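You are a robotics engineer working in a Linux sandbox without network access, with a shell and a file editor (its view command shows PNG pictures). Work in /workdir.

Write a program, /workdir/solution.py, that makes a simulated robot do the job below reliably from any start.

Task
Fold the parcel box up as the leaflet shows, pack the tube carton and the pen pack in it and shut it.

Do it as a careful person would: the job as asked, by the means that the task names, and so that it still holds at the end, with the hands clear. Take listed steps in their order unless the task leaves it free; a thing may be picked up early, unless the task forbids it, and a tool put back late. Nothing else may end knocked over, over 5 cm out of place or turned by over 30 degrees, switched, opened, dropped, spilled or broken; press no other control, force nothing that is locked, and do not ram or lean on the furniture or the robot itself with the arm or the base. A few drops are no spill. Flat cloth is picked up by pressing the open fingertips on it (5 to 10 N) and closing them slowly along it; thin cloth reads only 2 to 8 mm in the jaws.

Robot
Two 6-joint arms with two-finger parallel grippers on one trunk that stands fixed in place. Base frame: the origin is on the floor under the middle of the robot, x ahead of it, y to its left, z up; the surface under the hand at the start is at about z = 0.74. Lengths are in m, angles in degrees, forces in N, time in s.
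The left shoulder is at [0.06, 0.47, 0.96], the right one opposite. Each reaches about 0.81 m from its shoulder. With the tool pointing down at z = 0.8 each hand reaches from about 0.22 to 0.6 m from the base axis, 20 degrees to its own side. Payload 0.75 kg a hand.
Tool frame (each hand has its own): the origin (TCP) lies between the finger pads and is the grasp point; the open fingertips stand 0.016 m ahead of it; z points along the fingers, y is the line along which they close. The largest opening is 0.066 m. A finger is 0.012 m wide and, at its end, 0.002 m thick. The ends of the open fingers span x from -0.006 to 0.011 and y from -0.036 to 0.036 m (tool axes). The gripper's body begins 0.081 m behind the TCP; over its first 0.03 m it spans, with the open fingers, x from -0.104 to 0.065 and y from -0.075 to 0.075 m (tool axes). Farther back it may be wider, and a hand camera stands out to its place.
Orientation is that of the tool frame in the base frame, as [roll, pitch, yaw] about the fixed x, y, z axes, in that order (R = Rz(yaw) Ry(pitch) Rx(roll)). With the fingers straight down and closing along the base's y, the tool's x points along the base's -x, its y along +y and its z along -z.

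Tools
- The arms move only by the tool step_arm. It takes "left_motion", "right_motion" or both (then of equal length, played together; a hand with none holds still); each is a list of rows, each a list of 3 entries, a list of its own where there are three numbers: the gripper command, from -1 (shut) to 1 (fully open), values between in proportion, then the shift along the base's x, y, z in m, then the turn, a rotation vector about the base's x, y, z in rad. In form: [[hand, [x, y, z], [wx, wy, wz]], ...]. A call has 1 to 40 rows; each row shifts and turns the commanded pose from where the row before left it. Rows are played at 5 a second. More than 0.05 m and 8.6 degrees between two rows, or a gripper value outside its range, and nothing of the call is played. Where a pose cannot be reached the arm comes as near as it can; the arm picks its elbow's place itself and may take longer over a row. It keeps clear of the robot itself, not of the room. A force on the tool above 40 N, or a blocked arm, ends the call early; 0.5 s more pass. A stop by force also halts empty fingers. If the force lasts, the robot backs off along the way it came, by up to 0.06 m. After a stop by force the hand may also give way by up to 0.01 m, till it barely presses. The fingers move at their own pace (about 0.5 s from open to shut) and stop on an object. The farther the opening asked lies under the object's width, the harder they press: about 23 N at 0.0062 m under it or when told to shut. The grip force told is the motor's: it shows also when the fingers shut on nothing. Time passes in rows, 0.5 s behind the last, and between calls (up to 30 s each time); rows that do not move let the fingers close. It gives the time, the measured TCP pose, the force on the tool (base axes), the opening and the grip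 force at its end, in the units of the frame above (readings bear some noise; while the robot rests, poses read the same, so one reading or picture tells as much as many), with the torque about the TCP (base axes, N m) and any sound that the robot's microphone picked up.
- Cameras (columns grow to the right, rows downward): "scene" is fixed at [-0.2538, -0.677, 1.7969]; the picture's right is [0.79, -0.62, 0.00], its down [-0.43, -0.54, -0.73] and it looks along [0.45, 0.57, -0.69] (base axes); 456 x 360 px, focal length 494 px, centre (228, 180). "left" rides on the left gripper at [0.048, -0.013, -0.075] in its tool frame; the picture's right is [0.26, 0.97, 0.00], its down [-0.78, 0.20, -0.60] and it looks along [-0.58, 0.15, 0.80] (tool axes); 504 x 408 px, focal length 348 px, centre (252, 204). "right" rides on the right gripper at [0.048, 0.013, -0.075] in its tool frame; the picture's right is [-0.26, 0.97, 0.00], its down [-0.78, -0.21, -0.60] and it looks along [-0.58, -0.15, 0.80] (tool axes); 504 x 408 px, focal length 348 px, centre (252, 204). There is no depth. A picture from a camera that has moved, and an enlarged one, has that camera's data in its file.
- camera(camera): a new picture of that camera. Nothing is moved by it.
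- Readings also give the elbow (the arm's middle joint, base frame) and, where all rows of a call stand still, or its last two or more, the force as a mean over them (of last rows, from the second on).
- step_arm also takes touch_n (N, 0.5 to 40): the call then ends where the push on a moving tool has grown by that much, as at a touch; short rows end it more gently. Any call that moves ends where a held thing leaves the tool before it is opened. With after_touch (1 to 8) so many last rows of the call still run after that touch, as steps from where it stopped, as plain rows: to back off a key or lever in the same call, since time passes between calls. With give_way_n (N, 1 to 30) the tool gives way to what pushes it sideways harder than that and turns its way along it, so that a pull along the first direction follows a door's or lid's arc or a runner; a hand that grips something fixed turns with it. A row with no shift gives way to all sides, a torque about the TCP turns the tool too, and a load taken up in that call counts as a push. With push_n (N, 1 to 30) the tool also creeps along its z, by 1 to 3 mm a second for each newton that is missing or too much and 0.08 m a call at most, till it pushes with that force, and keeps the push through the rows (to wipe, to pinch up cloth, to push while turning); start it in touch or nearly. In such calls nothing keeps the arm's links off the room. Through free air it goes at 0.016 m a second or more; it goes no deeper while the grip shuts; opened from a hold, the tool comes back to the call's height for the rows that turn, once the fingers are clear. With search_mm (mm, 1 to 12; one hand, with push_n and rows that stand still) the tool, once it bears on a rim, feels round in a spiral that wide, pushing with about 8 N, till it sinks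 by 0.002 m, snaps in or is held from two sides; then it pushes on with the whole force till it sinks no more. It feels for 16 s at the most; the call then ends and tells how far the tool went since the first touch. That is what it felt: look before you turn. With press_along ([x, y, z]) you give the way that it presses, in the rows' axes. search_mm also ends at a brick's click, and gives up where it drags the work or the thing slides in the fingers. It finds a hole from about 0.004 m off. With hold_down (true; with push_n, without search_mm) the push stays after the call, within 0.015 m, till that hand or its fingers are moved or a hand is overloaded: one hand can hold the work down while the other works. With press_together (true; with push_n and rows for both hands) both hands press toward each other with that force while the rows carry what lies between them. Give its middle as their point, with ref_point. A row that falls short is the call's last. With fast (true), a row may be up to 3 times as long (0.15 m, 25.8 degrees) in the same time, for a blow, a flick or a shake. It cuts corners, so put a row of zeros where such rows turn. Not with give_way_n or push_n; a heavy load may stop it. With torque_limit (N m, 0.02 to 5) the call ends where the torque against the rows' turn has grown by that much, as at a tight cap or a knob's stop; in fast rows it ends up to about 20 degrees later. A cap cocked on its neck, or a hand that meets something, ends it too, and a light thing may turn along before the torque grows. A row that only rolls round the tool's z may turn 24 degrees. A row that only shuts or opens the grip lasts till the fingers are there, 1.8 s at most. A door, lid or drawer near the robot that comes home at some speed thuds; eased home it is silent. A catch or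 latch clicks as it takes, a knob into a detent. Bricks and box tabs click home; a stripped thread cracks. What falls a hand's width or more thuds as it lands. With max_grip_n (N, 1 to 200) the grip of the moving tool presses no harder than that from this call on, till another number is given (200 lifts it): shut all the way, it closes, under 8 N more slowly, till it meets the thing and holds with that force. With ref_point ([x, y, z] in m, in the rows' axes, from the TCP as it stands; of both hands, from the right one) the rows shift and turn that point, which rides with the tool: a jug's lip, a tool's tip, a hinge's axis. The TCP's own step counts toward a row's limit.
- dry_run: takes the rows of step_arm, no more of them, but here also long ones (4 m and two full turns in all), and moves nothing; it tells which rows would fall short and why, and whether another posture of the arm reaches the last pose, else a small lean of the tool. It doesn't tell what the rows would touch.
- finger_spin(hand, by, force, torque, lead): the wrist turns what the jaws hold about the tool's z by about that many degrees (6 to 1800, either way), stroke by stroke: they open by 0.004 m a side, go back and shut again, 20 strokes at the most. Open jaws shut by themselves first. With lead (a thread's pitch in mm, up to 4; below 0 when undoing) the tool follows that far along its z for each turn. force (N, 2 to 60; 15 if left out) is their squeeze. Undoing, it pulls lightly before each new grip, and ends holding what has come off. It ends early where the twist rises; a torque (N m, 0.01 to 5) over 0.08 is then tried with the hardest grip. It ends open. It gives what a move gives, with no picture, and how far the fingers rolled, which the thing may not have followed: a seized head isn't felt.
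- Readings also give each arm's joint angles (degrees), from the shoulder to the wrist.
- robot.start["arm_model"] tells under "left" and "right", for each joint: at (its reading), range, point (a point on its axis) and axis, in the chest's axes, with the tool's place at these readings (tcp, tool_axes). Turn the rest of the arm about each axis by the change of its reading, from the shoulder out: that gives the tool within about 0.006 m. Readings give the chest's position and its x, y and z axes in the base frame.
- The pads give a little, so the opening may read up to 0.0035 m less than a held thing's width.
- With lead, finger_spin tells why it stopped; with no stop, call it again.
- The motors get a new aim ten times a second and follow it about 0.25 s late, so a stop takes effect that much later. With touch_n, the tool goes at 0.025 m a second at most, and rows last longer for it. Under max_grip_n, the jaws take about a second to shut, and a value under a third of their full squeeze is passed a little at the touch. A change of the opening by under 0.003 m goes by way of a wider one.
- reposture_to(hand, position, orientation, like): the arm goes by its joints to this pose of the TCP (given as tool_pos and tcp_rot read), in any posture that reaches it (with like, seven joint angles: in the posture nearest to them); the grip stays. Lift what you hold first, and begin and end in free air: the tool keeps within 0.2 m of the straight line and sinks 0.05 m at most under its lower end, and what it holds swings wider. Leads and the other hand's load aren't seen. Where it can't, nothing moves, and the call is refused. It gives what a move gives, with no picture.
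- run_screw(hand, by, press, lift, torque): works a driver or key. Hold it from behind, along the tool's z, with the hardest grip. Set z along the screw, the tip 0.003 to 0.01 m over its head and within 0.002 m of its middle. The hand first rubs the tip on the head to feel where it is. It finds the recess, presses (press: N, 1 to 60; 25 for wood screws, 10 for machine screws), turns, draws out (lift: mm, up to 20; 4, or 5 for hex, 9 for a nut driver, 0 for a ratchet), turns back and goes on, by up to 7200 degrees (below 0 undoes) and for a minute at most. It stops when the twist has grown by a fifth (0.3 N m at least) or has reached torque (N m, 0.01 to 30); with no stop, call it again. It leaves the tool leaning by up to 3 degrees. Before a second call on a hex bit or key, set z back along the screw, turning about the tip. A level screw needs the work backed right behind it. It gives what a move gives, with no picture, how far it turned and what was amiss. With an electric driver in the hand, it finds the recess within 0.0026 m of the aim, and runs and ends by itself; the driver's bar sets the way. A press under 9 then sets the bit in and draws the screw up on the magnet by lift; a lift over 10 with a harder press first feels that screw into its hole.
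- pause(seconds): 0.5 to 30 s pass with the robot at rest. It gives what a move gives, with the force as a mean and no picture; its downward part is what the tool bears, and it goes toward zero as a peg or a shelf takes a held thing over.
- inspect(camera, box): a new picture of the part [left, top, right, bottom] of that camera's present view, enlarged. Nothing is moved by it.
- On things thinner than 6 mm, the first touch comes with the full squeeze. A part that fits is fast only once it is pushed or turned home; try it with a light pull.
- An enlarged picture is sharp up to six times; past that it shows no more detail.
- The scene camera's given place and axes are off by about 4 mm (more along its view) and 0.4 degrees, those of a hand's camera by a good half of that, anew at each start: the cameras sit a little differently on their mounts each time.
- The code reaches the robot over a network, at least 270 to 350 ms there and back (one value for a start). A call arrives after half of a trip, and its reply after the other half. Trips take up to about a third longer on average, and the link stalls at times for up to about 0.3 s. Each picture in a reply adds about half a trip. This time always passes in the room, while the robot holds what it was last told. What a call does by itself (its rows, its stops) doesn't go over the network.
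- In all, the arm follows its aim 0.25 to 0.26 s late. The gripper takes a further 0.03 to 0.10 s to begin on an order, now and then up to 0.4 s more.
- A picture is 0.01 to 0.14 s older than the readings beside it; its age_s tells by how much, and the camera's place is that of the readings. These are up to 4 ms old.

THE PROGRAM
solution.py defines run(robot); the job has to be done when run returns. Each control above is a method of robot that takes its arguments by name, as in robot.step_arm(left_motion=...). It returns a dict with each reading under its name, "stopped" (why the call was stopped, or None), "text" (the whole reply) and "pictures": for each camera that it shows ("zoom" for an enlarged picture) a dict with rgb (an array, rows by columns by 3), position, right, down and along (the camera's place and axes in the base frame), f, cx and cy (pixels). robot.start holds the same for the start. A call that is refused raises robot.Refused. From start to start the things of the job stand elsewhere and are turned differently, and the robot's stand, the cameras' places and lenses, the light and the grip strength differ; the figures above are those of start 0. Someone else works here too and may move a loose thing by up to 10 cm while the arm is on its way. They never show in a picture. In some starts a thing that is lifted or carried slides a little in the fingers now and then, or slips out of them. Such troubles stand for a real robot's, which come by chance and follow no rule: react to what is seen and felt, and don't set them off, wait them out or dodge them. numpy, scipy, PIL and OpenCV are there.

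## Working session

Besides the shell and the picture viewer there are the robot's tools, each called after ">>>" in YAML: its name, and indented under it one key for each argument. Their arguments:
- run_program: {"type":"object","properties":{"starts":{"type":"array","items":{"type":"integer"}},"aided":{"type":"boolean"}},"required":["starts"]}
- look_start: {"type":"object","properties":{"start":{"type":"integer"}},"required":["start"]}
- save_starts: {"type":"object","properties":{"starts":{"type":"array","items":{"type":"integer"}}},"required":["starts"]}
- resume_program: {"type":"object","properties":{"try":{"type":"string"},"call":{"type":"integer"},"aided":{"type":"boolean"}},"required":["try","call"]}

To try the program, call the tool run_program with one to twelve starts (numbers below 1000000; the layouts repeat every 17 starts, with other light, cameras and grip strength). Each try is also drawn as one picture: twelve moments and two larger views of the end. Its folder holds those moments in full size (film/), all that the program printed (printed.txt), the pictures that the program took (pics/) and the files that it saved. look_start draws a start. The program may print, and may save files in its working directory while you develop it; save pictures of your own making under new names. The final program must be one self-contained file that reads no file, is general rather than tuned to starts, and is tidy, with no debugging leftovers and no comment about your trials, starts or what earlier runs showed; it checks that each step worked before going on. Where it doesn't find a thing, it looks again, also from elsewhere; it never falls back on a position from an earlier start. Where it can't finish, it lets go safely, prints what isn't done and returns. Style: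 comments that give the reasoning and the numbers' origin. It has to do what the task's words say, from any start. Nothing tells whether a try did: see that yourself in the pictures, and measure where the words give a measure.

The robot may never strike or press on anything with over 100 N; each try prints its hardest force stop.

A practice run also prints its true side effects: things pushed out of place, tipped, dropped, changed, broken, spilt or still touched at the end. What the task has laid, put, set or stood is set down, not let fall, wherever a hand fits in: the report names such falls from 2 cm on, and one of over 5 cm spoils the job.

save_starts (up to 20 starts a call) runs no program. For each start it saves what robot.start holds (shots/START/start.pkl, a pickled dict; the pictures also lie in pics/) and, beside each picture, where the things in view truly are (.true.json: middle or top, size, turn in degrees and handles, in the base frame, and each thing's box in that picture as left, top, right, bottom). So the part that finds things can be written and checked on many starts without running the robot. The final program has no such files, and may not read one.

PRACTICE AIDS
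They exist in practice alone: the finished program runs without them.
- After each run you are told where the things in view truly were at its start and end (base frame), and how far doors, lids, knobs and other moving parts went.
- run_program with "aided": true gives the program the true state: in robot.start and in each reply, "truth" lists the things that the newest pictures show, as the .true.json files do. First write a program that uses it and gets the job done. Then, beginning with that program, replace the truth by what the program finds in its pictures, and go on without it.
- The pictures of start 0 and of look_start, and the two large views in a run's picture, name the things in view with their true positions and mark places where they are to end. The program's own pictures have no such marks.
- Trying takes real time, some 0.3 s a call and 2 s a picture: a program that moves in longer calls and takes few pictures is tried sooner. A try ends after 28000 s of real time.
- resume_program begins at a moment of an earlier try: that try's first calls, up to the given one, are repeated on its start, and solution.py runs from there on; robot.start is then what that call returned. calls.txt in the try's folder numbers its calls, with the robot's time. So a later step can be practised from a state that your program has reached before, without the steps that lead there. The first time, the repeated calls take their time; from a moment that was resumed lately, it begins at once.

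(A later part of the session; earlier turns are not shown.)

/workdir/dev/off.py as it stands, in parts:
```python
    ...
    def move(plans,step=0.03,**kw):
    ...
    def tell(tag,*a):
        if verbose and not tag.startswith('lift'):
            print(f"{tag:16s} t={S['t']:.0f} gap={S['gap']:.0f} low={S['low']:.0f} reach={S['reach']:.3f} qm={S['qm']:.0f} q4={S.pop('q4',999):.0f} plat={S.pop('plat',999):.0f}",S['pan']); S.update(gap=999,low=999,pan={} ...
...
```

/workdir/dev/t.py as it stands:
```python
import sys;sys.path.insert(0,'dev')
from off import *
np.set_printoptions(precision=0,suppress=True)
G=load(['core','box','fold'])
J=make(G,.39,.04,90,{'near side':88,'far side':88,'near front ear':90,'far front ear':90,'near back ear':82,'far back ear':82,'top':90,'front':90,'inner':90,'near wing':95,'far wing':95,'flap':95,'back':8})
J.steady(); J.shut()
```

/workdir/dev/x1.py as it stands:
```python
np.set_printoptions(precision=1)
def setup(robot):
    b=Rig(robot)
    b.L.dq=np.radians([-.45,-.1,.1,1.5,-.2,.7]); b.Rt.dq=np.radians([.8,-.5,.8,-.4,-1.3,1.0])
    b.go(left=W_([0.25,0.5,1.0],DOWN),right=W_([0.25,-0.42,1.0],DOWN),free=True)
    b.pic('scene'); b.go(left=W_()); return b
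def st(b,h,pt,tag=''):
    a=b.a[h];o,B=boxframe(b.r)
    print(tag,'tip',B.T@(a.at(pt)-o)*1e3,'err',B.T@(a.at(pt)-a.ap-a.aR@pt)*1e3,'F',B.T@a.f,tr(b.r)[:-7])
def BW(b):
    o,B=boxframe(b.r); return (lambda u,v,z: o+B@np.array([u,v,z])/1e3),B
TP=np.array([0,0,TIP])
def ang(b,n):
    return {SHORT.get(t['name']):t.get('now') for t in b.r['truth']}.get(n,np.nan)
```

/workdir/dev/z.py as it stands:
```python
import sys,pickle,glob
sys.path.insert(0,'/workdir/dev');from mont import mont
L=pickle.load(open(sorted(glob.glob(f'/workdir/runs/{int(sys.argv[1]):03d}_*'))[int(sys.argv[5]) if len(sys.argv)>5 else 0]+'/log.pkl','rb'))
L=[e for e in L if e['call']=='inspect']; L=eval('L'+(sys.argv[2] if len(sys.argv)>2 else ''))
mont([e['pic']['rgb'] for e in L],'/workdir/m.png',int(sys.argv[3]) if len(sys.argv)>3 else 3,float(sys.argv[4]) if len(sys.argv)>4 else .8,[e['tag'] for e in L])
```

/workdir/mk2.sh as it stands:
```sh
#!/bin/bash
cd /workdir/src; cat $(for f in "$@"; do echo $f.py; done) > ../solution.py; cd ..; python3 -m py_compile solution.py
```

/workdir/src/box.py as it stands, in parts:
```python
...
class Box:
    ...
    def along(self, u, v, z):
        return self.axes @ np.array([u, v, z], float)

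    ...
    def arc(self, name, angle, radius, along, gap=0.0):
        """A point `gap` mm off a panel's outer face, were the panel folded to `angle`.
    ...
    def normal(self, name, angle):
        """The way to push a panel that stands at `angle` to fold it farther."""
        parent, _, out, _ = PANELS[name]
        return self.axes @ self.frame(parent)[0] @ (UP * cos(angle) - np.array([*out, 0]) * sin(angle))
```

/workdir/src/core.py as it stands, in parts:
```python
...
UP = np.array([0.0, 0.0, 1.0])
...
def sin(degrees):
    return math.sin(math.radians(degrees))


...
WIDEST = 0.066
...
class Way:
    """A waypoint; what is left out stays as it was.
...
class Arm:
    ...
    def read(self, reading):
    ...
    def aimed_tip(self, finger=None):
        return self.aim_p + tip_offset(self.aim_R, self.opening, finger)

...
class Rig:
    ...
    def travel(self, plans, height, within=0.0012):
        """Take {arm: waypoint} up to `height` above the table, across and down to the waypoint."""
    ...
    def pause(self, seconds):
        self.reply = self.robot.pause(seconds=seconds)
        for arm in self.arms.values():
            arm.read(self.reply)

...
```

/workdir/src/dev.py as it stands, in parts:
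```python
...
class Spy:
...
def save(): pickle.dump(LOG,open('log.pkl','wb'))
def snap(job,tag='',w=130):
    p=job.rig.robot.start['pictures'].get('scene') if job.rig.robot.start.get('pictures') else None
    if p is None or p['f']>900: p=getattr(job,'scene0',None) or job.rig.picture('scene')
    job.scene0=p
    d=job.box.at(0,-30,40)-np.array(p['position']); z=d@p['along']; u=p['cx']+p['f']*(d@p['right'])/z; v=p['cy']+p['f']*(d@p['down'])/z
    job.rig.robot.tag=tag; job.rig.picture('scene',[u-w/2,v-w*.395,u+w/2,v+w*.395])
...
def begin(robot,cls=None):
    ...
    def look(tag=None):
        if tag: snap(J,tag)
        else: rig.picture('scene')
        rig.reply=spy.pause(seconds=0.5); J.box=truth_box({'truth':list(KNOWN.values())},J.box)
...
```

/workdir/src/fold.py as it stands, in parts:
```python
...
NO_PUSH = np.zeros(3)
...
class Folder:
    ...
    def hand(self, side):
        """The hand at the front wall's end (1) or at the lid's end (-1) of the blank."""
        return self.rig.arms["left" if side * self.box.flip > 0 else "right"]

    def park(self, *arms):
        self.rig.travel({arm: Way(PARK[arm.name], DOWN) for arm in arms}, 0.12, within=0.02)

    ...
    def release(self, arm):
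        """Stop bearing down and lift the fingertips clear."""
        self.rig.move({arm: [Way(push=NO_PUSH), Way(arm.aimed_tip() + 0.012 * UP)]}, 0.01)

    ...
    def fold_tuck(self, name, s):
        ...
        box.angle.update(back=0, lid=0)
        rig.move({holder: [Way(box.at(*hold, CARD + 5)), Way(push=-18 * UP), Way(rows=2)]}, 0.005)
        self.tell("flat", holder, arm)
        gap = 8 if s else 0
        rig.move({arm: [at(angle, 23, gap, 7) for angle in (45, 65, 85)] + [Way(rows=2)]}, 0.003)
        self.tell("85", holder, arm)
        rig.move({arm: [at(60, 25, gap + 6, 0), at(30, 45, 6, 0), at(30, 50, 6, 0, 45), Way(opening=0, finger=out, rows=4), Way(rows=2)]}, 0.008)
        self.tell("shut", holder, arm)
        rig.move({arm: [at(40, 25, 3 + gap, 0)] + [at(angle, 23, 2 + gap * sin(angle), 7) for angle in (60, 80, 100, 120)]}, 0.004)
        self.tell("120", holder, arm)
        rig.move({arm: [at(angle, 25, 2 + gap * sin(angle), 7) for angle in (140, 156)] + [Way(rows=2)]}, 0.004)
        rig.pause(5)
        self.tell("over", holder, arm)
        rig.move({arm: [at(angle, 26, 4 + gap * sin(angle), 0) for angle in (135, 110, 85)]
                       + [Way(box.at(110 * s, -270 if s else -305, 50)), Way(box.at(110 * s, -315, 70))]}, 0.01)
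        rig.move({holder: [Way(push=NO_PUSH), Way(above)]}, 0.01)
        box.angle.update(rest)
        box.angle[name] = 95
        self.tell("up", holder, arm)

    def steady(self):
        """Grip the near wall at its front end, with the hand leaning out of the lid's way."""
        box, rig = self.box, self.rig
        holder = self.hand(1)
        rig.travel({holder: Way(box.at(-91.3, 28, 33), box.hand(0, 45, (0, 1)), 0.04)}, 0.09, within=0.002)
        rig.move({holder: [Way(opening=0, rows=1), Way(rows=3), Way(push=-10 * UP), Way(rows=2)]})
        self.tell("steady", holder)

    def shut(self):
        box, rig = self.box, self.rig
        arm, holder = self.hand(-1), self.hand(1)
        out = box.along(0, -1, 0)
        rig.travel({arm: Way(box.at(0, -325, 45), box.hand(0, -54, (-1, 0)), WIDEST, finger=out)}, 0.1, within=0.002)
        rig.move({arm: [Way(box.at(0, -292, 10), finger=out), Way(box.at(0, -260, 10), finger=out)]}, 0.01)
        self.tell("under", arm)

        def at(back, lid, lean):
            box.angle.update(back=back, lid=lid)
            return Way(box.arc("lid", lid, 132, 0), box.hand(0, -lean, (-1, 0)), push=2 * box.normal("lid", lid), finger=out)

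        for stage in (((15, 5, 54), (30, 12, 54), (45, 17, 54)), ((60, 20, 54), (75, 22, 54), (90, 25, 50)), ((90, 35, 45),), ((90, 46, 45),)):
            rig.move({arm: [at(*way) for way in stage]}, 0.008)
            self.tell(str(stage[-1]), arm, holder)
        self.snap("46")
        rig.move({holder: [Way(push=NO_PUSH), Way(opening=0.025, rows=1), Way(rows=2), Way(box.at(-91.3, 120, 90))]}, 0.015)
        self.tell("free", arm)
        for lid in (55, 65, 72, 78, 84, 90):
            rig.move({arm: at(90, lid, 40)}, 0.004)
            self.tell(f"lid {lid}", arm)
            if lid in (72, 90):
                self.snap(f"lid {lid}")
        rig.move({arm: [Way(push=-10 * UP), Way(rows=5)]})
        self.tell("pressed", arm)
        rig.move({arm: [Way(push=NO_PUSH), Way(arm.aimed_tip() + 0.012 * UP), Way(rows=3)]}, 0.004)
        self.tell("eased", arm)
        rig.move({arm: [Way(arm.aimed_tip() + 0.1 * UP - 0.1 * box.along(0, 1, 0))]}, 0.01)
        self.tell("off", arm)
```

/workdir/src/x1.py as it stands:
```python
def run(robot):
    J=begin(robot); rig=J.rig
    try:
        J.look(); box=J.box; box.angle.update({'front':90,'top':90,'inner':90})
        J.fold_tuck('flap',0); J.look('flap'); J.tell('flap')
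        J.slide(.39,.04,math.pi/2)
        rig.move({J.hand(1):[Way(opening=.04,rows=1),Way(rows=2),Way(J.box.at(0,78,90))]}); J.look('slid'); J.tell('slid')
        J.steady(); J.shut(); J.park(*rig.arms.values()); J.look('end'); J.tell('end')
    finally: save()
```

>>> resume_program:
  try: "055_start1"
  call: 290
  aided: true

```text
start 1: the program ran to its end; ended at 858 s after 51 calls; force stops 0; side effects: none; picture: runs/056_start1/film.png
truly, at the start (base frame, m): parcel box middle [0.424, 0.027, 0.741], turned 172.0 degrees; tube carton middle [0.349, 0.321, 0.749], turned -64.0 degrees; parcel box inside top [0.424, 0.025, 0.743], turned 172.0 degrees; pen pack middle [0.441, -0.358, 0.749], turned 44.0 degrees; parcel box right front ear middle [0.326, 0.148, 0.741], turned to -0.0 degrees (shut 90.0, open 0.0); parcel box inner wall middle [0.445, 0.181, 0.741], turned to 0.0 degrees (shut 90.0, open 0.0); parcel box wall top middle [0.442, 0.156, 0.741], turned to -0.0 degrees (shut 90.0, open 0.0); parcel box front wall middle [0.438, 0.13, 0.741], turned to -0.0 degrees (shut 90.0, open 0.0); parcel box right lid wing middle [0.294, -0.164, 0.741], turned to 0.0 degrees (shut 90.0, open 0.0); parcel box lid middle [0.398, -0.175, 0.741], turned to 0.0 degrees (shut 90.0, open 0.0); parcel box back wall middle [0.411, -0.077, 0.741], turned to -0.0 degrees (shut 90.0, open 0.0); parcel box left front ear middle [0.552, 0.117, 0.741], turned to -0.0 degrees (shut 90.0, open 0.0); parcel box lid flap middle [0.385, -0.269, 0.741], turned to 0.0 degrees (shut 90.0, open 0.0); parcel box left lid wing middle [0.501, -0.191, 0.741], turned to 0.0 degrees (shut 90.0, open 0.0); parcel box left side middle [0.538, 0.012, 0.741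], turned to 0.0 degrees (shut 90.0, open 0.0); parcel box left back ear middle [0.524, -0.091, 0.741], turned to 0.0 degrees (shut 90.0, open 0.0)
truly, at the end (base frame, m): parcel box middle [0.4, 0.051, 0.741], turned -179.0 degrees; tube carton middle [0.401, 0.518, 0.749], turned 1.0 degrees; pen pack middle [0.441, -0.358, 0.749], turned 44.0 degrees; parcel box wall top middle [0.398, 0.13, 0.787], turned to 80.8 degrees (shut 90.0, open 0.0)
truly, parts that move: parcel box right front ear turns from 90 (shut) to 0 (open) degrees: -0 at the start, -0 to -0 on the way, -0 at the end; parcel box inner wall turns from 90 (shut) to 0 (open) degrees: 0 at the start, 0 to 99.6 on the way, 98.2 at the end; parcel box wall top turns from 90 (shut) to 0 (open) degrees: -0 at the start, -0 to 80.9 on the way, 80.8 at the end; parcel box front wall turns from 90 (shut) to 0 (open) degrees: -0 at the start, -0 to 89.6 on the way, 89.4 at the end; parcel box right lid wing turns from 90 (shut) to 0 (open) degrees: 0 at the start, 0 to 102.4 on the way, 102.2 at the end; parcel box lid turns from 90 (shut) to 0 (open) degrees: 0 at the start, 0 to 92.5 on the way, 57.8 at the end; parcel box back wall turns from 90 (shut) to 0 (open) degrees: -0 at the start, -0 to 90.6 on the way, 54.6 at the end; parcel box left front ear turns from 90 (shut) to 0 (open) degrees: -0 at the start, -0 to -0 on the way, -0 at the end
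,0.040,-269 r [  -2.2 -241.5   35. ] F[-1.6 -0.4  1.9] w65.9
31 (45, 17, 54) FW=89 WT=81 IW=98 BW=38 LID=25 FL=97 FS=88 FBE=84 FaW=103 NS=89 NBE=85 NW=102 @0.396,0.041,-268 r [  -4.4 -158.1  172.8] F[ 1.2 -0.5 -2.9] w66.0 l [-92.2  27.1  34.2] F[-1.4  1.6 10.9] w1.7
32 (90, 25, 50) FW=89 WT=81 IW=98 BW=91 LID=25 FL=97 FS=89 FBE=90 FaW=103 NS=89 NBE=90 NW=102 @0.396,0.041,-268 r [ -3.4  -6.3 184.1] F[-3.5 -3.5  1.4] w66.0 l [-92.1  27.   34.2] F[-0.1  1.7 12. ] w1.7
33 (90, 35, 45) FW=89 WT=81 IW=98 BW=91 LID=36 FL=97 FS=89 FBE=90 FaW=103 NS=89 NBE=90 NW=102 @0.396,0.041,-268 r [ -3.8  15.4 170.3] F[-3.1 -3.4  1.6] w66.0 l [-92.1  27.   34.2] F[-0.8  0.9  9.5] w1.7
34 (90, 46, 45) FW=89 WT=81 IW=98 BW=91 LID=49 FL=97 FS=89 FBE=90 FaW=103 NS=89 NBE=90 NW=102 @0.396,0.041,-268 r [ -4.2  35.8 151.6] F[-3.  -3.1  0.8] w65.9 l [-92.1  27.   34.2] F[-0.3  1.5  9.9] w1.7
36 free FW=nan WT=81 IW=98 BW=90 LID=49 FL=97 FS=89 FBE=nan FaW=103 NS=89 NBE=90 NW=102 @0.397,0.041,-268 r [ -4.9  36.9 151.2] F[-2.4 -2.2  2.1] w65.9
37 lid 55 FW=nan WT=81 IW=98 BW=90 LID=58 FL=97 FS=89 FBE=nan FaW=103 NS=89 NBE=90 NW=102 @0.397,0.042,-268 r [ -4.5  47.7 133.7] F[-2.2 -3.2  1.4] w65.9
38 lid 65 FW=nan WT=81 IW=98 BW=90 LID=70 FL=97 FS=89 FBE=nan FaW=103 NS=89 NBE=90 NW=102 @0.398,0.043,-268 r [ -4.6  58.5 112.2] F[-3.5 -4.   2.4] w65.9
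39 lid 72 FW=nan WT=81 IW=98 BW=90 LID=76 FL=97 FS=89 FBE=nan FaW=103 NS=89 NBE=90 NW=102 @0.399,0.046,-269 r [-6.1 61.5 98.7] F[-3.1 -2.9  2.1] w65.9
41 lid 78 FW=89 WT=81 IW=98 BW=90 LID=84 FL=97 FS=89 FBE=nan FaW=103 NS=89 NBE=90 NW=102 @0.399,0.046,-269 r [-6.1 64.4 83.4] F[-3.5 -3.9  1.5] w65.9
42 lid 84 FW=89 WT=81 IW=98 BW=90 LID=91 FL=97 FS=89 FBE=nan FaW=103 NS=89 NBE=90 NW=102 @0.399,0.047,-269 r [-5.7 65.1 70.4] F[-3.  -3.9  1.6] w65.9
43 lid 90 FW=89 WT=81 IW=98 BW=91 LID=92 FL=99 FS=89 FBE=nan FaW=103 NS=89 NBE=90 NW=102 @0.400,0.050,-269 r [-4.7 66.3 67.1] F[-2.8 -5.6  8.4] w65.6
45 pressed FW=89 WT=81 IW=98 BW=91 LID=92 FL=100 FS=89 FBE=nan FaW=103 NS=89 NBE=90 NW=102 @0.401,0.051,-269 r [-5.  65.5 66.5] F[-3.1 -5.8 19.2] w64.7
46 eased FW=89 WT=81 IW=98 BW=90 LID=92 FL=97 FS=89 FBE=nan FaW=103 NS=89 NBE=90 NW=102 @0.400,0.049,-269 r [-5.9 64.9 67.8] F[ 2.2  1.3 -1.7] w65.9
47 off FW=89 WT=81 IW=98 BW=55 LID=58 FL=96 FS=89 FBE=nan FaW=103 NS=89 NBE=87 NW=102 @0.400,0.051,-269 r [ -7.7 -35.6 171.7] F[ 2.9  3.9 -0.7] w66.1
51 end FW=nan WT=81 IW=nan BW=nan LID=nan FL=nan FS=nan FBE=nan FaW=nan NS=nan NBE=nan NW=nan @0.400,0.051,-269
```

```bash
cd /workdir
python3 - <<'EOF'
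s=open('src/fold.py').read()
s=s.replace('''        self.tell("120", holder, arm)
        rig.move({arm: [at(angle, 25, 2 + gap * sin(angle), 7) for angle in (140, 156)] + [Way(rows=2)]}, 0.004)
        rig.pause(5)
''','''        self.tell("120", holder, arm)
        if s:
            rig.move({arm: [at(angle, 25, 2 + gap * sin(angle), 7) for angle in (140, 156)] + [Way(rows=2)]}, 0.004)
            rig.pause(5)
''').replace("for angle in (60, 80, 100, 120)]}, 0.004)","for angle in (60, 80, 100, 120 if s else 108)]}, 0.004)").replace("for angle in (135, 110, 85)]\n                       + [Way(box.at(110 * s, -270","for angle in ((135, 110, 85) if s else (85, 60))]\n                       + [Way(box.at(110 * s, -270").replace("box.angle[name] = 95","box.angle[name] = 100 if s else 68")
i=s.index("    def shut(self")
s=s[:i]+'''    def unsteady(self):
        box = self.box
        self.rig.move({self.hand(1): [Way(push=NO_PUSH), Way(opening=0.025, rows=1), Way(rows=2), Way(box.at(-91.3, 120, 100))]}, 0.015)

    def raise_back(self):
        box, rig = self.box, self.rig
        arm, holder = self.hand(-1), self.hand(1)
        out = box.along(0, -1, 0)
        self.steady()
        rig.travel({arm: Way(box.at(0, -335, 35), box.hand(0, -54, (-1, 0)), WIDEST, finger=out)}, 0.1, within=0.002)
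        rig.move({arm: [Way(box.at(0, -292, 10), finger=out), Way(box.at(0, -260, 10), finger=out)]}, 0.01)

        def at(back, lid, gap=0):
            box.angle.update(back=back, lid=lid)
            return Way(box.arc("lid", lid, 130, 0, gap), finger=out)

        rig.move({arm: [at(*way) for way in ((15, 8), (30, 20), (45, 25), (60, 25), (75, 25), (90, 25))] + [Way(rows=3)]}, 0.012)
        self.tell("back up", arm, holder)
        rig.move({arm: [at(75, 15), at(60, 8), at(45, 5, 15), Way(at(45, 5, 15).point + 0.06 * out, finger=out)]}, 0.015)
        box.angle.update(back=52, lid=5)
        self.tell("rest", arm, holder)
        self.unsteady()

    def shut(self):
        box, rig = self.box, self.rig
        arm, tucker = self.hand(-1), self.hand(1)
        out = box.along(0, 1, 0)
        self.steady()

        def at(back, lid, gap=0, lean=45):
            box.angle.update(back=back, lid=lid)
            return Way(box.arc("lid", lid, 100, 0, gap), box.hand(0, -lean, (-1, 0)), 0)

        rig.travel({arm: at(box.angle["back"], box.angle["lid"], 25, 60)}, 0.1, within=0.002)
        rig.move({arm: [at(70, 15, 0, 60), at(90, 25), at(90, 35), at(90, 46)]}, 0.008)
        self.tell("46", arm, tucker)
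        self.unsteady()
        rig.move({arm: [at(90, 55), at(90, 66)]}, 0.005)
        self.tell("66", arm)
        self.snap("66")

        def claw(lid, flap, gap=0.0, force=0.0):
            box.angle.update(back=88, lid=lid)
            return Way(box.arc("flap", flap, 22, 0, gap), box.hand(0, 45, (-1, 0)), 0.028,
                       force * box.normal("flap", flap), finger=out)

        rig.travel({tucker: Way(claw(60, 65, 8).point, box.hand(0, 45, (-1, 0)), 0.028, finger=out)}, 0.14, within=0.002)
        rig.move({tucker: claw(71, 70, 3)}, 0.004)
        self.tell("taken", arm, tucker)
        rig.move({arm: [Way(box.at(0, -20, 110)), Way(box.at(0, -105, 75)), Way(box.at(0, -100, 37))]}, 0.015)
        self.tell("behind", arm, tucker)
        rig.move({arm: [Way(box.at(0, -84, 37), push=4 * out), Way(rows=2)]}, 0.004)
        self.tell("backstop", arm, tucker)
        self.snap("backstop")
        rig.move({tucker: [claw(72, 90, 0, 6), claw(73, 105, 0, 11), Way(rows=2)], arm: Way(push=14 * out, rows=5)}, 0.003)
        self.tell("flap in", arm, tucker)
        for lid in (78, 82):
            rig.move({tucker: [claw(lid, 105, 0, 11), Way(rows=2)]}, 0.003)
            self.tell(f"lid {lid}", arm, tucker)
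        self.snap("tucked")
        rig.move({tucker: [Way(push=NO_PUSH), Way(tucker.aimed_tip() + box.along(0, 0.012, 0.002)), Way(rows=2)],
                  arm: Way(push=6 * out, rows=4)}, 0.004)
        self.tell("eased", arm, tucker)
        rig.move({tucker: [Way(box.at(0, 85, 100)), Way(box.at(0, 55, 100), box.hand(0, 20, (-1, 0)), 0)]}, 0.01)
        self.tell("free", arm, tucker)
        rig.move({tucker: [Way(box.at(0, 55, 70)), Way(box.at(0, 55, 47), push=-12 * UP), Way(rows=3)]}, 0.004)
        self.tell("home", arm, tucker)
        rig.move({tucker: [Way(push=NO_PUSH), Way(box.at(0, 55, 90))]}, 0.008)
        self.tell("top off", arm, tucker)
        rig.move({arm: [Way(push=NO_PUSH), Way(box.at(0, -120, 50))]}, 0.008)
        self.tell("back off", arm, tucker)
'''
open('src/fold.py','w').write(s)
EOF
sed -i 's/J.steady(); J.shut()/J.raise_back(); J.shut()/; s/.flap.:95/"flap":68/' dev/t.py; python3 dev/t.py | cut -c1-220
sed -i "s/J.steady(); J.shut()/J.raise_back(); J.look('raised'); J.shut()/" src/x1.py; ./mk2.sh core box fold dev x1
```

```text
steady           t=9 gap=450 low=48 reach=0.347 qm=34 q4=29 plat=42 {'L top': (4, 44), 'L inner': (5, 44), 'L near side': (0, 0)}
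back up          t=23 gap=73 low=27 reach=0.475 qm=34 q4=39 plat=42 {'L top': (4, 44), 'L inner': (5, 44), 'L near side': (0, 0), 'R lid': (0, 0)}
rest             t=28 gap=78 low=48 reach=0.467 qm=41 q4=40 plat=42 {'L top': (4, 44), 'L inner': (5, 44), 'L near side': (0, 0), 'R flap': (0, 28), 'R lid': (0, 12)}
steady           t=37 gap=270 low=48 reach=0.347 qm=34 q4=29 plat=42 {'L top': (4, 44), 'L inner': (5, 44), 'L near side': (0, 0)}
46               t=45 gap=76 low=48 reach=0.482 qm=32 q4=36 plat=42 {'L top': (4, 44), 'L inner': (5, 44), 'L near side': (0, 0), 'R lid': (0, 0)}
66               t=51 gap=76 low=48 reach=0.494 qm=27 q4=30 plat=42 {'L top': (4, 44), 'L inner': (5, 44), 'L near side': (0, 0), 'R lid': (0, 0)}
taken            t=59 gap=48 low=100 reach=0.404 qm=42 q4=37 plat=91 {'R lid': (0, 12), 'L flap': (2, 0), 'L lid': (5, 0)}
behind           t=62 gap=56 low=48 reach=0.487 qm=29 q4=35 plat=144 {'L lid': (5, 0), 'L flap': (2, 0)}
backstop         t=64 gap=154 low=48 reach=0.430 qm=30 q4=34 plat=144 {'L lid': (5, 0), 'L flap': (2, 0), 'R back': (0, 0), 'R lid': (3, 8)}
flap in          t=67 gap=137 low=48 reach=0.430 qm=30 q4=34 plat=144 {'L flap': (0, 12), 'R back': (0, 0), 'R lid': (3, 8), 'L lid': (2, 0)}
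lid 78           t=69 gap=135 low=48 reach=0.399 qm=38 q4=38 plat=144 {'L flap': (0, 12), 'R back': (0, 0), 'R lid': (3, 8), 'L lid': (1, 0)}
lid 82           t=71 gap=132 low=48 reach=0.398 qm=37 q4=37 plat=144 {'L flap': (0, 12), 'R back': (0, 0), 'R lid': (3, 8), 'L lid': (0, 0), 'L top': (5, 4), 'L inner': (6, 4)}
eased            t=74 gap=132 low=48 reach=0.430 qm=30 q4=34 plat=144 {'L top': (4, 0), 'L inner': (5, 0), 'L lid': (0, 0), 'L flap': (0, 0), 'R back': (0, 0), 'R lid': (3, 8), 'L front': (6, 0)}
free             t=77 gap=122 low=48 reach=0.454 qm=40 q4=39 plat=144 {'R back': (0, 0), 'R lid': (3, 8)}
home             t=81 gap=109 low=48 reach=0.454 qm=35 q4=40 plat=144 {'R back': (0, 0), 'R lid': (3, 8), 'L lid': (0, 28), 'L flap': (0, 28)}
top off          t=83 gap=109 low=48 reach=0.453 qm=35 q4=40 plat=144 {'L lid': (0, 4), 'L flap': (0, 28), 'R back': (0, 0), 'R lid': (3, 8)}
back off         t=86 gap=118 low=48 reach=0.430 qm=30 q4=34 plat=144 {'R back': (0, 0), 'R lid': (3, 8)}
```

```bash
cd /workdir; sed -i 's/Way(at(45, 5, 15).point + 0.06 \* out, finger=out)/Way(at(45, 5, 15).point + 0.06 * out + 0.045 * UP, finger=out)/' src/fold.py; ./mk2.sh core box fold dev x1
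```

```text
(no output)
```

>>> resume_program:
  try: "055_start1"
  call: 290
  aided: true

```text
start 1: the program ran to its end; ended at 891 s after 63 calls; force stops 0; side effects: none; picture: runs/057_start1/film.png
truly, at the start (base frame, m): parcel box middle [0.424, 0.027, 0.741], turned 172.0 degrees; tube carton middle [0.349, 0.321, 0.749], turned -64.0 degrees; parcel box inside top [0.424, 0.025, 0.743], turned 172.0 degrees; pen pack middle [0.441, -0.358, 0.749], turned 44.0 degrees; parcel box right front ear middle [0.326, 0.148, 0.741], turned to -0.0 degrees (shut 90.0, open 0.0); parcel box inner wall middle [0.445, 0.181, 0.741], turned to 0.0 degrees (shut 90.0, open 0.0); parcel box wall top middle [0.442, 0.156, 0.741], turned to -0.0 degrees (shut 90.0, open 0.0); parcel box front wall middle [0.438, 0.13, 0.741], turned to -0.0 degrees (shut 90.0, open 0.0); parcel box right lid wing middle [0.294, -0.164, 0.741], turned to 0.0 degrees (shut 90.0, open 0.0); parcel box lid middle [0.398, -0.175, 0.741], turned to 0.0 degrees (shut 90.0, open 0.0); parcel box back wall middle [0.411, -0.077, 0.741], turned to -0.0 degrees (shut 90.0, open 0.0); parcel box left front ear middle [0.552, 0.117, 0.741], turned to -0.0 degrees (shut 90.0, open 0.0); parcel box lid flap middle [0.385, -0.269, 0.741], turned to 0.0 degrees (shut 90.0, open 0.0); parcel box left lid wing middle [0.501, -0.191, 0.741], turned to 0.0 degrees (shut 90.0, open 0.0); parcel box left side middle [0.538, 0.012, 0.741], turned to 0.0 degrees (shut 90.0, open 0.0); parcel box left back ear middle [0.524, -0.091, 0.741], turned to 0.0 degrees (shut 90.0, open 0.0)
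truly, at the end (base frame, m): parcel box middle [0.396, 0.198, 0.741], turned -180.0 degrees; tube carton middle [0.401, 0.518, 0.749], turned 1.0 degrees; parcel box inside top [0.396, 0.196, 0.743], turned -180.0 degrees; pen pack middle [0.441, -0.358, 0.749], turned 44.0 degrees; parcel box wall top middle [0.396, 0.276, 0.787], turned to 80.4 degrees (shut 90.0, open 0.0); parcel box front wall middle [0.396, 0.28, 0.764], turned to 89.4 degrees (shut 90.0, open 0.0); parcel box inner wall middle [0.396, 0.272, 0.766], turned to 98.6 degrees (shut 90.0, open 0.0); parcel box left front ear middle [0.46, 0.276, 0.765], turned to 89.8 degrees (shut 90.0, open 0.0); parcel box right side middle [0.304, 0.198, 0.764], turned to 88.6 degrees (shut 90.0, open 0.0); parcel box left side middle [0.488, 0.198, 0.764], turned to 88.6 degrees (shut 90.0, open 0.0)
truly, parts that move: parcel box right front ear turns from 90 (shut) to 0 (open) degrees: -0 at the start, -0 to -0 on the way, -0 at the end; parcel box inner wall turns from 90 (shut) to 0 (open) degrees: 0 at the start, 0 to 100.1 on the way, 98.6 at the end; parcel box wall top turns from 90 (shut) to 0 (open) degrees: -0 at the start, -0 to 80.4 on the way, 80.4 at the end; parcel box front wall turns from 90 (shut) to 0 (open) degrees: -0 at the start, -0 to 89.9 on the way, 89.4 at the end; parcel box right lid wing turns from 90 (shut) to 0 (open) degrees: 0 at the start, 0 to 102.4 on the way, 102.2 at the end; parcel box lid turns from 90 (shut) to 0 (open) degrees: 0 at the start, 0 to 34.5 on the way, 14.3 at the end; parcel box back wall turns from 90 (shut) to 0 (open) degrees: -0 at the start, -0 to 90.6 on the way, 43.9 at the end; parcel box left front ear turns from 90 (shut) to 0 (open) degrees: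 -0 at the start, -0 to 89.9 on the way, 89.8 at the end
 NS=89 NBE=85 NW=102 @0.397,0.193,-269 r [  -6.6 -144.1   84.3] F[-1.8 -2.6  1.8] w0.0
47 taken FW=89 WT=80 IW=99 BW=48 LID=17 FL=69 FS=89 FFE=nan FBE=nan FaW=103 NS=89 NBE=85 NW=102 @0.397,0.194,-269 r [  -6.2 -143.6   84.1] F[-1.1 -1.4  2.4] w0.0 l [ -8.9 -84.3  97.2] F[ 0.7 -0.1  1.1] w25.0
48 behind FW=89 WT=80 IW=99 BW=44 LID=14 FL=52 FS=89 FFE=nan FBE=nan FaW=103 NS=89 NBE=85 NW=102 @0.396,0.198,-270 r [  -2.5 -258.    33.8] F[-1.6 -1.5  2. ] w0.0 l [ -6.7 -88.1  96.3] F[ 0.8 -0.6  0.7] w25.0
49 backstop FW=89 WT=80 IW=99 BW=44 LID=14 FL=52 FS=89 FFE=nan FBE=nan FaW=103 NS=89 NBE=85 NW=102 @0.396,0.198,-270 r [ -10.4 -234.8   35.5] F[-2.  -1.3  0.7] w0.0 l [ -6.8 -87.8  95.8] F[0.3 0.8 1.2] w25.0
51 flap in FW=89 WT=80 IW=99 BW=44 LID=14 FL=52 FS=89 FFE=nan FBE=nan FaW=103 NS=89 NBE=85 NW=102 @0.396,0.198,-270 r [ -26.2 -216.4   39.5] F[-2.3 -2.1  1.3] w0.0 l [ -20.5 -121.9   91.1] F[-1.7  0.9  0.8] w25.0
52 lid 78 FW=89 WT=80 IW=99 BW=44 LID=14 FL=52 FS=89 FFE=nan FBE=nan FaW=103 NS=89 NBE=85 NW=102 @0.396,0.198,-270 r [ -26.1 -216.1   39.5] F[-1.9 -1.6  1.4] w0.0 l [ -21.  -118.8   79.9] F[ 1.3 -0.4  1.8] w25.0
53 lid 82 FW=89 WT=80 IW=99 BW=44 LID=14 FL=52 FS=89 FFE=nan FBE=nan FaW=103 NS=89 NBE=85 NW=102 @0.396,0.198,-270 r [ -26.1 -215.9   39.7] F[-2.2 -1.1  0.5] w0.0 l [ -21.4 -117.7   67.3] F[-0.3  0.9  1.3] w25.0
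55 eased FW=89 WT=80 IW=99 BW=44 LID=14 FL=52 FS=89 FFE=nan FBE=nan FaW=103 NS=89 NBE=85 NW=102 @0.396,0.198,-270 r [ -13.4 -226.2   38.2] F[-0.4 -0.2  0.8] w0.0 l [ -8.8 -85.5  64. ] F[ 1.9 -1.4 -1.3] w25.0
56 free FW=89 WT=80 IW=99 BW=44 LID=14 FL=52 FS=89 FFE=nan FBE=nan FaW=103 NS=89 NBE=85 NW=102 @0.396,0.198,-270 r [ -13.3 -226.5   37.5] F[0.1 0.3 0.2] w0.0 l [ -6.3 -99.9 100.5] F[-1.9  1.6  0.9] w0.0
57 home FW=89 WT=80 IW=99 BW=44 LID=14 FL=52 FS=89 FFE=nan FBE=nan FaW=103 NS=89 NBE=85 NW=102 @0.396,0.198,-270 r [ -13.9 -226.9   36.5] F[-0.3  0.   0.5] w0.0 l [-16.3 -90.9  27.1] F[0.  0.  1.2] w0.0
58 top off FW=89 WT=80 IW=99 BW=44 LID=14 FL=52 FS=89 FFE=nan FBE=nan FaW=103 NS=89 NBE=85 NW=102 @0.396,0.198,-270 r [ -14.  -227.3   36.1] F[0.3 0.6 0.3] w0.0 l [  -5.8 -100.    88.4] F[ 0.3 -1.4 -1.8] w0.0
59 back off FW=89 WT=80 IW=99 BW=44 LID=14 FL=52 FS=89 FFE=nan FBE=nan FaW=103 NS=89 NBE=85 NW=102 @0.396,0.198,-270 r [  -6.1 -278.8   44.5] F[ 2.4  2.  -2.8] w0.0 l [  -5.4 -100.2   90.3] F[ 0.9 -0.1 -2. ] w0.0
63 end FW=89 WT=80 IW=99 BW=nan LID=nan FL=nan FS=89 FFE=90 FBE=nan FaW=nan NS=89 NBE=nan NW=nan @0.396,0.198,-270
```

```bash
cd /workdir; sed -E 's/FW=[0-9a-z]+ WT=[0-9a-z]+ IW=[0-9a-z]+ //; s/(FS|FFE|FBE|NS|NBE|NFE|FaW|NW)=[0-9a-z]+ //g' runs/057_start1/printed.txt | head -18 | cut -c1-200; python3 dev/z.py 57 "[:6]" 3 0.8
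```

```text
7 flat BW=5 FL=16 @0.401,0.160,89 l [   0.9 -204.1    5.6] F[-0.6  2.4 25.5] w0.0 r [   1.7 -282.8   31.1] F[-0.7 -1.3 -2.1] w65.9
8 85 BW=5 FL=71 @0.401,0.160,89 l [   1.  -204.     5.5] F[-1.3  3.9 28. ] w0.0 r [   2.9 -265.3   46.4] F[-1.1 -6.3 -3.2] w65.9
9 shut BW=5 FL=35 @0.401,0.160,89 l [   1.  -204.2    5.5] F[-1.2  3.1 27.6] w0.0 r [  -1.4 -326.2   18.2] F[-0.4  0.2  1.9] w0.0
10 120 BW=5 FL=104 @0.401,0.160,89 l [   1.1 -204.1    5.5] F[-0.4  3.1 27.9] w0.0 r [   1.6 -274.2   25.5] F[-0.1 -5.2  4.7] w0.0
10 over BW=5 FL=104 @0.401,0.160,89 l [   1.1 -204.1    5.5] F[-0.4  3.1 27.9] w0.0 r [   1.6 -274.2   25.5] F[-0.1 -5.2  4.7] w0.0
12 up BW=5 FL=52 @0.401,0.161,89 l [  -1.5 -200.3   22.4] F[ 3.  -4.  -1.6] w0.0 r [  -2.3 -317.4   68.3] F[ 2.7  1.5 -2. ] w0.0
15 flap BW=5 FL=52 @0.401,0.161,89
18 slid BW=5 FL=52 @0.391,0.041,-270 l [-0.1 79.2 25.1] F[-2.3  4.5  3. ] w8.3
21 slid BW=nan FL=52 @0.391,0.041,-270
24 steady BW=5 FL=52 @0.391,0.042,-270 l [-92.5  28.7  31.5] F[ 2.7 -2.1  5.9] w1.7
30 back up BW=91 LID=24 FL=52 @0.390,0.043,-269 r [  6.8 -12.1 184. ] F[-3.3 -4.3  1.2] w65.8 l [-91.5  30.   31.6] F[ 3.  -0.5  6.5] w1.7
31 rest BW=38 LID=8 FL=52 @0.390,0.043,-269 r [  -3.2 -253.4  193.9] F[ 2.4  1.1 -1.2] w65.7 l [-91.7  30.1  31.6] F[ 1.9 -0.4  6.9] w1.7
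37 steady BW=37 LID=7 FL=52 @0.391,0.045,-269 l [-92.4  27.8  31.1] F[-0.8  1.9  8.8] w1.8
40 46 BW=90 LID=34 FL=33 @0.402,0.055,-265 r [ -1.3 -29.7 121.9] F[-4.2 -8.  10.1] w0.0 l [-92.6  29.3  31. ] F[-3.   7.9 12.4] w2.0
42 66 BW=48 LID=17 FL=69 @0.397,0.193,-269 r [  -6.6 -144.1   84.3] F[-1.8 -2.6  1.8] w0.0
47 taken BW=48 LID=17 FL=69 @0.397,0.194,-269 r [  -6.2 -143.6   84.1] F[-1.1 -1.4  2.4] w0.0 l [ -8.9 -84.3  97.2] F[ 0.7 -0.1  1.1] w25.0
48 behind BW=44 LID=14 FL=52 @0.396,0.198,-270 r [  -2.5 -258.    33.8] F[-1.6 -1.5  2. ] w0.0 l [ -6.7 -88.1  96.3] F[ 0.8 -0.6  0.7] w25.0
49 backstop BW=44 LID=14 FL=52 @0.396,0.198,-270 r [ -10.4 -234.8   35.5] F[-2.  -1.3  0.7] w0.0 l [ -6.8 -87.8  95.8] F[0.3 0.8 1.2] w25.0
```

View /workdir/m.png

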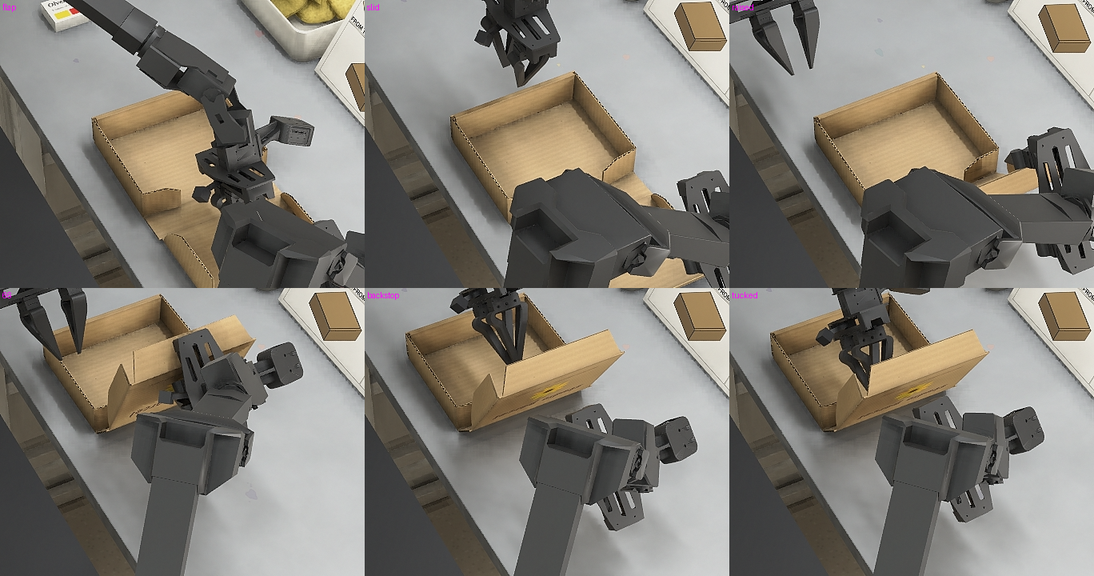

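```bash
cd /workdir
sed -i 's/120 if s else 108/120 if s else 132/; s/for angle in ((135, 110, 85) if s else (85, 60))/for angle in ((135, 110, 85) if s else (110, 85, 60))/; s/box.at(-91.3, 28, 33), box.hand(0, 45, (0, 1))/box.at(-91.3, 27, 35), box.hand(0, 49, (0, 1))/; s/box.angle.update(back=52, lid=5)/box.angle.update(back=40, lid=8)/' src/fold.py; ./mk2.sh core box fold dev x1; python3 dev/t.py | cut -c1-220 | head -6
```

```text
steady           t=10 gap=460 low=42 reach=0.341 qm=26 q4=32 plat=42 {'L top': (3, 44), 'L inner': (4, 44), 'L near front ear': (6, 48), 'L near side': (0, 0)}
back up          t=24 gap=76 low=27 reach=0.475 qm=34 q4=39 plat=42 {'L top': (3, 44), 'L inner': (4, 44), 'L near side': (0, 0), 'R lid': (0, 0)}
rest             t=29 gap=83 low=42 reach=0.467 qm=41 q4=40 plat=42 {'L top': (3, 44), 'L inner': (4, 44), 'L near side': (0, 0), 'R flap': (0, 28), 'R lid': (0, 12)}
steady           t=38 gap=279 low=42 reach=0.341 qm=26 q4=32 plat=42 {'L top': (3, 44), 'L inner': (4, 44), 'L near side': (0, 0), 'L near front ear': (6, 48)}
46               t=46 gap=82 low=42 reach=0.482 qm=32 q4=36 plat=42 {'L top': (3, 44), 'L inner': (4, 44), 'L near side': (0, 0), 'R lid': (0, 0), 'R flap': (0, 0)}
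66               t=52 gap=82 low=42 reach=0.494 qm=26 q4=34 plat=42 {'L top': (3, 44), 'L inner': (4, 44), 'L near side': (0, 0), 'R lid': (0, 0), 'L near front ear': (6, 48)}
```

>>> resume_program:
  try: "055_start1"
  call: 290
  aided: true

```text
start 1: the program crashed; ended at 829 s after 38 calls; force stops 0; side effects: post box flap is still touched; post box right side is still touched; picture: runs/058_start1/film.png
truly, at the start (base frame, m): parcel box middle [0.424, 0.027, 0.741], turned 172.0 degrees; tube carton middle [0.349, 0.321, 0.749], turned -64.0 degrees; parcel box inside top [0.424, 0.025, 0.743], turned 172.0 degrees; pen pack middle [0.441, -0.358, 0.749], turned 44.0 degrees; parcel box right front ear middle [0.326, 0.148, 0.741], turned to -0.0 degrees (shut 90.0, open 0.0); parcel box inner wall middle [0.445, 0.181, 0.741], turned to 0.0 degrees (shut 90.0, open 0.0); parcel box wall top middle [0.442, 0.156, 0.741], turned to -0.0 degrees (shut 90.0, open 0.0); parcel box front wall middle [0.438, 0.13, 0.741], turned to -0.0 degrees (shut 90.0, open 0.0); parcel box right lid wing middle [0.294, -0.164, 0.741], turned to 0.0 degrees (shut 90.0, open 0.0); parcel box lid middle [0.398, -0.175, 0.741], turned to 0.0 degrees (shut 90.0, open 0.0); parcel box back wall middle [0.411, -0.077, 0.741], turned to -0.0 degrees (shut 90.0, open 0.0); parcel box left front ear middle [0.552, 0.117, 0.741], turned to -0.0 degrees (shut 90.0, open 0.0); parcel box lid flap middle [0.385, -0.269, 0.741], turned to 0.0 degrees (shut 90.0, open 0.0); parcel box left lid wing middle [0.501, -0.191, 0.741], turned to 0.0 degrees (shut 90.0, open 0.0); parcel box left side middle [0.538, 0.012, 0.741], turned to 0.0 degrees (shut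 90.0, open 0.0); parcel box left back ear middle [0.524, -0.091, 0.741], turned to 0.0 degrees (shut 90.0, open 0.0)
truly, at the end (base frame, m): parcel box middle [0.399, 0.055, 0.741], turned -173.0 degrees; parcel box inside top [0.399, 0.053, 0.743], turned -173.0 degrees; pen pack middle [0.441, -0.358, 0.749], turned 44.0 degrees; parcel box lid flap middle [0.427, -0.185, 0.839], turned to 101.7 degrees (shut 90.0, open 0.0); parcel box right side middle [0.308, 0.044, 0.764], turned to 90.7 degrees (shut 90.0, open 0.0); parcel box lid middle [0.421, -0.135, 0.784], turned to 33.6 degrees (shut 90.0, open 0.0); parcel box inner wall middle [0.39, 0.129, 0.765], turned to 98.2 degrees (shut 90.0, open 0.0); parcel box wall top middle [0.39, 0.133, 0.787], turned to 80.8 degrees (shut 90.0, open 0.0); parcel box front wall middle [0.389, 0.136, 0.764], turned to 89.4 degrees (shut 90.0, open 0.0); parcel box left lid wing middle [0.503, -0.118, 0.799], turned to 102.8 degrees (shut 90.0, open 0.0); parcel box right back ear middle [0.343, -0.034, 0.764], turned to 82.6 degrees (shut 90.0, open 0.0); parcel box right lid wing middle [0.338, -0.137, 0.799], turned to 102.3 degrees (shut 90.0, open 0.0); parcel box back wall middle [0.411, -0.049, 0.741], turned to -0.0 degrees (shut 90.0, open 0.0); parcel box left side middle [0.49, 0.065, 0.764], turned to 88.6 degrees (shut 90.0, open 0.0); parcel box left back ear middle [0.475, -0.019, 0.764], turned to 81.2 degrees (shut 90.0, open 0.0); washing basket middle [0.745, -0.33, 0.77], turned -90.0 degrees
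truly, parts that move: parcel box right front ear turns from 90 (shut) to 0 (open) degrees: -0 at the start, -0 to -0 on the way, -0 at the end; parcel box inner wall turns from 90 (shut) to 0 (open) degrees: 0 at the start, 0 to 99.6 on the way, 98.2 at the end; parcel box wall top turns from 90 (shut) to 0 (open) degrees: -0 at the start, -0 to 80.9 on the way, 80.8 at the end; parcel box front wall turns from 90 (shut) to 0 (open) degrees: -0 at the start, -0 to 89.7 on the way, 89.4 at the end; parcel box right lid wing turns from 90 (shut) to 0 (open) degrees: 0 at the start, 0 to 102.4 on the way, 102.3 at the end; parcel box lid turns from 90 (shut) to 0 (open) degrees: 0 at the start, 0 to 33.8 on the way, 33.6 at the end; parcel box back wall turns from 90 (shut) to 0 (open) degrees: -0 at the start, -0 to 90.6 on the way, -0 at the end; parcel box left front ear turns from 90 (shut) to 0 (open) degrees: -0 at the start, -0 to -0 on the way, -0 at the end
 120 FW=nan WT=80 IW=98 BW=5 FL=129 FaW=103 NS=90 NBE=82 NW=102 @0.401,0.160,89 l [  -0.2 -204.6    5.7] F[-2.9  3.8 27.6] w0.0 r [   1.4 -266.4   20. ] F[-0.1 -3.8  5. ] w0.0
10 over FW=nan WT=80 IW=98 BW=5 FL=129 FaW=103 NS=90 NBE=82 NW=102 @0.401,0.160,89 l [  -0.2 -204.6    5.7] F[-2.9  3.8 27.6] w0.0 r [   1.4 -266.4   20. ] F[-0.1 -3.8  5. ] w0.0
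12 up FW=nan WT=80 IW=98 BW=5 FL=65 FaW=103 NS=90 NBE=82 NW=102 @0.401,0.160,89 l [  -3.6 -199.6   21.3] F[ 2.7 -4.4 -3. ] w0.0 r [  -2.9 -314.9   69.8] F[ 2.9  1.  -3.5] w0.0
15 flap FW=89 WT=80 IW=98 BW=5 FL=65 FS=89 FBE=81 FaW=103 NS=90 NBE=82 NW=102 @0.401,0.160,89
18 slid FW=90 WT=81 IW=100 BW=5 FL=65 FS=89 FBE=81 FaW=103 NS=90 NBE=82 NW=102 @0.393,0.040,-270 l [-1.  79.7 25.4] F[-2.4  3.7  5.8] w8.5
21 slid FW=89 WT=81 IW=98 BW=5 FL=65 FS=89 FBE=81 FaW=103 NS=90 NBE=82 NW=102 @0.393,0.040,-270
25 steady FW=89 WT=81 IW=98 BW=5 FL=65 FS=89 FBE=81 FaW=103 NS=90 NBE=82 NW=102 @0.394,0.040,-270 l [-92.3  27.6  33.8] F[ 1.2 -1.7  9.2] w1.8
31 back up FW=89 WT=81 IW=98 BW=91 LID=24 FL=65 FS=89 FBE=90 FaW=103 NS=89 NBE=90 NW=102 @0.394,0.042,-269 r [  4.5 -11.2 184. ] F[-2.8 -2.8  0.5] w66.1 l [-92.   28.   33.9] F[ 0.9 -0.8 10.5] w1.8
32 rest FW=89 WT=81 IW=98 BW=38 LID=8 FL=65 FS=89 FBE=84 FaW=103 NS=89 NBE=85 NW=102 @0.394,0.042,-269 r [  -5.1 -252.9  193.4] F[ 3.5  0.7 -1.4] w66.0 l [-92.1  28.1  33.9] F[ 1.1 -1.1 10. ] w1.8
37 steady FW=89 WT=81 IW=98 BW=38 LID=8 FL=65 FS=89 FBE=84 FaW=103 NS=90 NBE=85 NW=102 @0.393,0.043,-269 l [-92.   25.3  35.1] F[-2.9  4.2 18.6] w1.7
Traceback (most recent call last):
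  File "solution.py", line 973, in run
    J.raise_back(); J.look('raised'); J.shut(); J.park(*rig.arms.values()); J.look('end'); J.tell('end')
                                      ~~~~~~^^
  File "solution.py", line 863, in shut
    rig.travel({arm: at(box.angle["back"], box.angle["lid"], 25, 60)}, 0.1, within=0.002)
    ~~~~~~~~~~^^^^^^^^^^^^^^^^^^^^^^^^^^^^^^^^^^^^^^^^^^^^^^^^^^^^^^^^^^^^^^^^^^^^^^^^^^^
  File "solution.py", line 317, in travel
    self.settle(*plans, within=within)
    ~~~~~~~~~~~^^^^^^^^^^^^^^^^^^^^^^^
  File "solution.py", line 290, in settle
    raise Trouble(f"the {arm.name} hand met something on its way")
<run_path>.Trouble: the right hand met something on its way
```

```bash
cd /workdir; python3 - <<'EOF'
s=open('src/fold.py').read()
a=s.index("        def at(back, lid, gap=0, lean=45):"); b=s.index('        self.tell("46", arm, tucker)')
s=s[:a]+'''        def at(back, lid, radius=100, gap=0, lean=45, opening=0):
            box.angle.update(back=back, lid=lid)
            return Way(box.arc("lid", lid, radius, 0, gap), box.hand(0, -lean, (-1, 0)), opening, finger=-out)

        near = at(box.angle["back"], box.angle["lid"], 128, 15, 54, WIDEST)
        rig.travel({arm: Way(near.point - 0.07 * near.R[:, 2], near.R, WIDEST, finger=-out)}, 0.1, within=0.003)
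        rig.move({arm: [near] + [at(*way, 128, 0, 54, WIDEST) for way in ((45, 18), (60, 22), (75, 22))]
                       + [at(80, 22, 100, 0, 50, WIDEST), at(85, 22), at(90, 25), at(90, 35), at(90, 46)]}, 0.008)
'''+s[b:]
s=s.replace("return Way(box.arc(\"lid\", lid, 130, 0, gap), finger=out)","return Way(box.arc(\"lid\", lid, 128, 0, gap), finger=out)").replace("at(75, 15), at(60, 8), at(45, 5, 15), Way(at(45, 5, 15).point","at(75, 15), at(55, 10), at(38, 8, 15), Way(at(38, 8, 15).point")
open('src/fold.py','w').write(s)
EOF
sed -i 's/"flap":68/"flap":65/' dev/t.py; python3 dev/t.py | cut -c1-220 | sed -n 3,7p
cat > src/x1.py <<'EOF'
def run(robot):
    J=begin(robot); rig=J.rig
    try:
        J.look(); box=J.box; box.angle.update({'front':90,'top':90,'inner':90,'back':38,'lid':8,'flap':65})
        J.shut(); J.park(*rig.arms.values()); J.look('end'); J.tell('end')
    finally: save()
EOF
./mk2.sh core box fold dev x1; sed -n 320,327p runs/058_start1/calls.txt
```

```text
rest             t=29 gap=82 low=42 reach=0.466 qm=41 q4=40 plat=42 {'L top': (3, 44), 'L inner': (4, 44), 'L near side': (0, 0), 'R flap': (0, 32), 'R lid': (0, 16)}
steady           t=37 gap=287 low=42 reach=0.341 qm=26 q4=32 plat=42 {'L top': (3, 44), 'L inner': (4, 44), 'L near side': (0, 0), 'L near front ear': (6, 48)}
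46               t=49 gap=82 low=42 reach=0.482 qm=32 q4=36 plat=42 {'L top': (3, 44), 'L inner': (4, 44), 'L near side': (0, 0), 'R lid': (0, 0)}
66               t=55 gap=82 low=42 reach=0.494 qm=26 q4=34 plat=42 {'L top': (3, 44), 'L inner': (4, 44), 'L near side': (0, 0), 'R lid': (0, 0), 'L near front ear': (6, 48)}
taken            t=64 gap=48 low=100 reach=0.404 qm=40 q4=39 plat=86 {'R lid': (0, 12), 'L flap': (1, 0), 'L lid': (5, 0)}
320 803.9 s step_arm
321 811.2 s step_arm
322 816.3 s step_arm
323 820.2 s step_arm
324 820.5 s inspect
325 822.0 s pause
326 824.3 s step_arm
327 827.1 s step_arm
```

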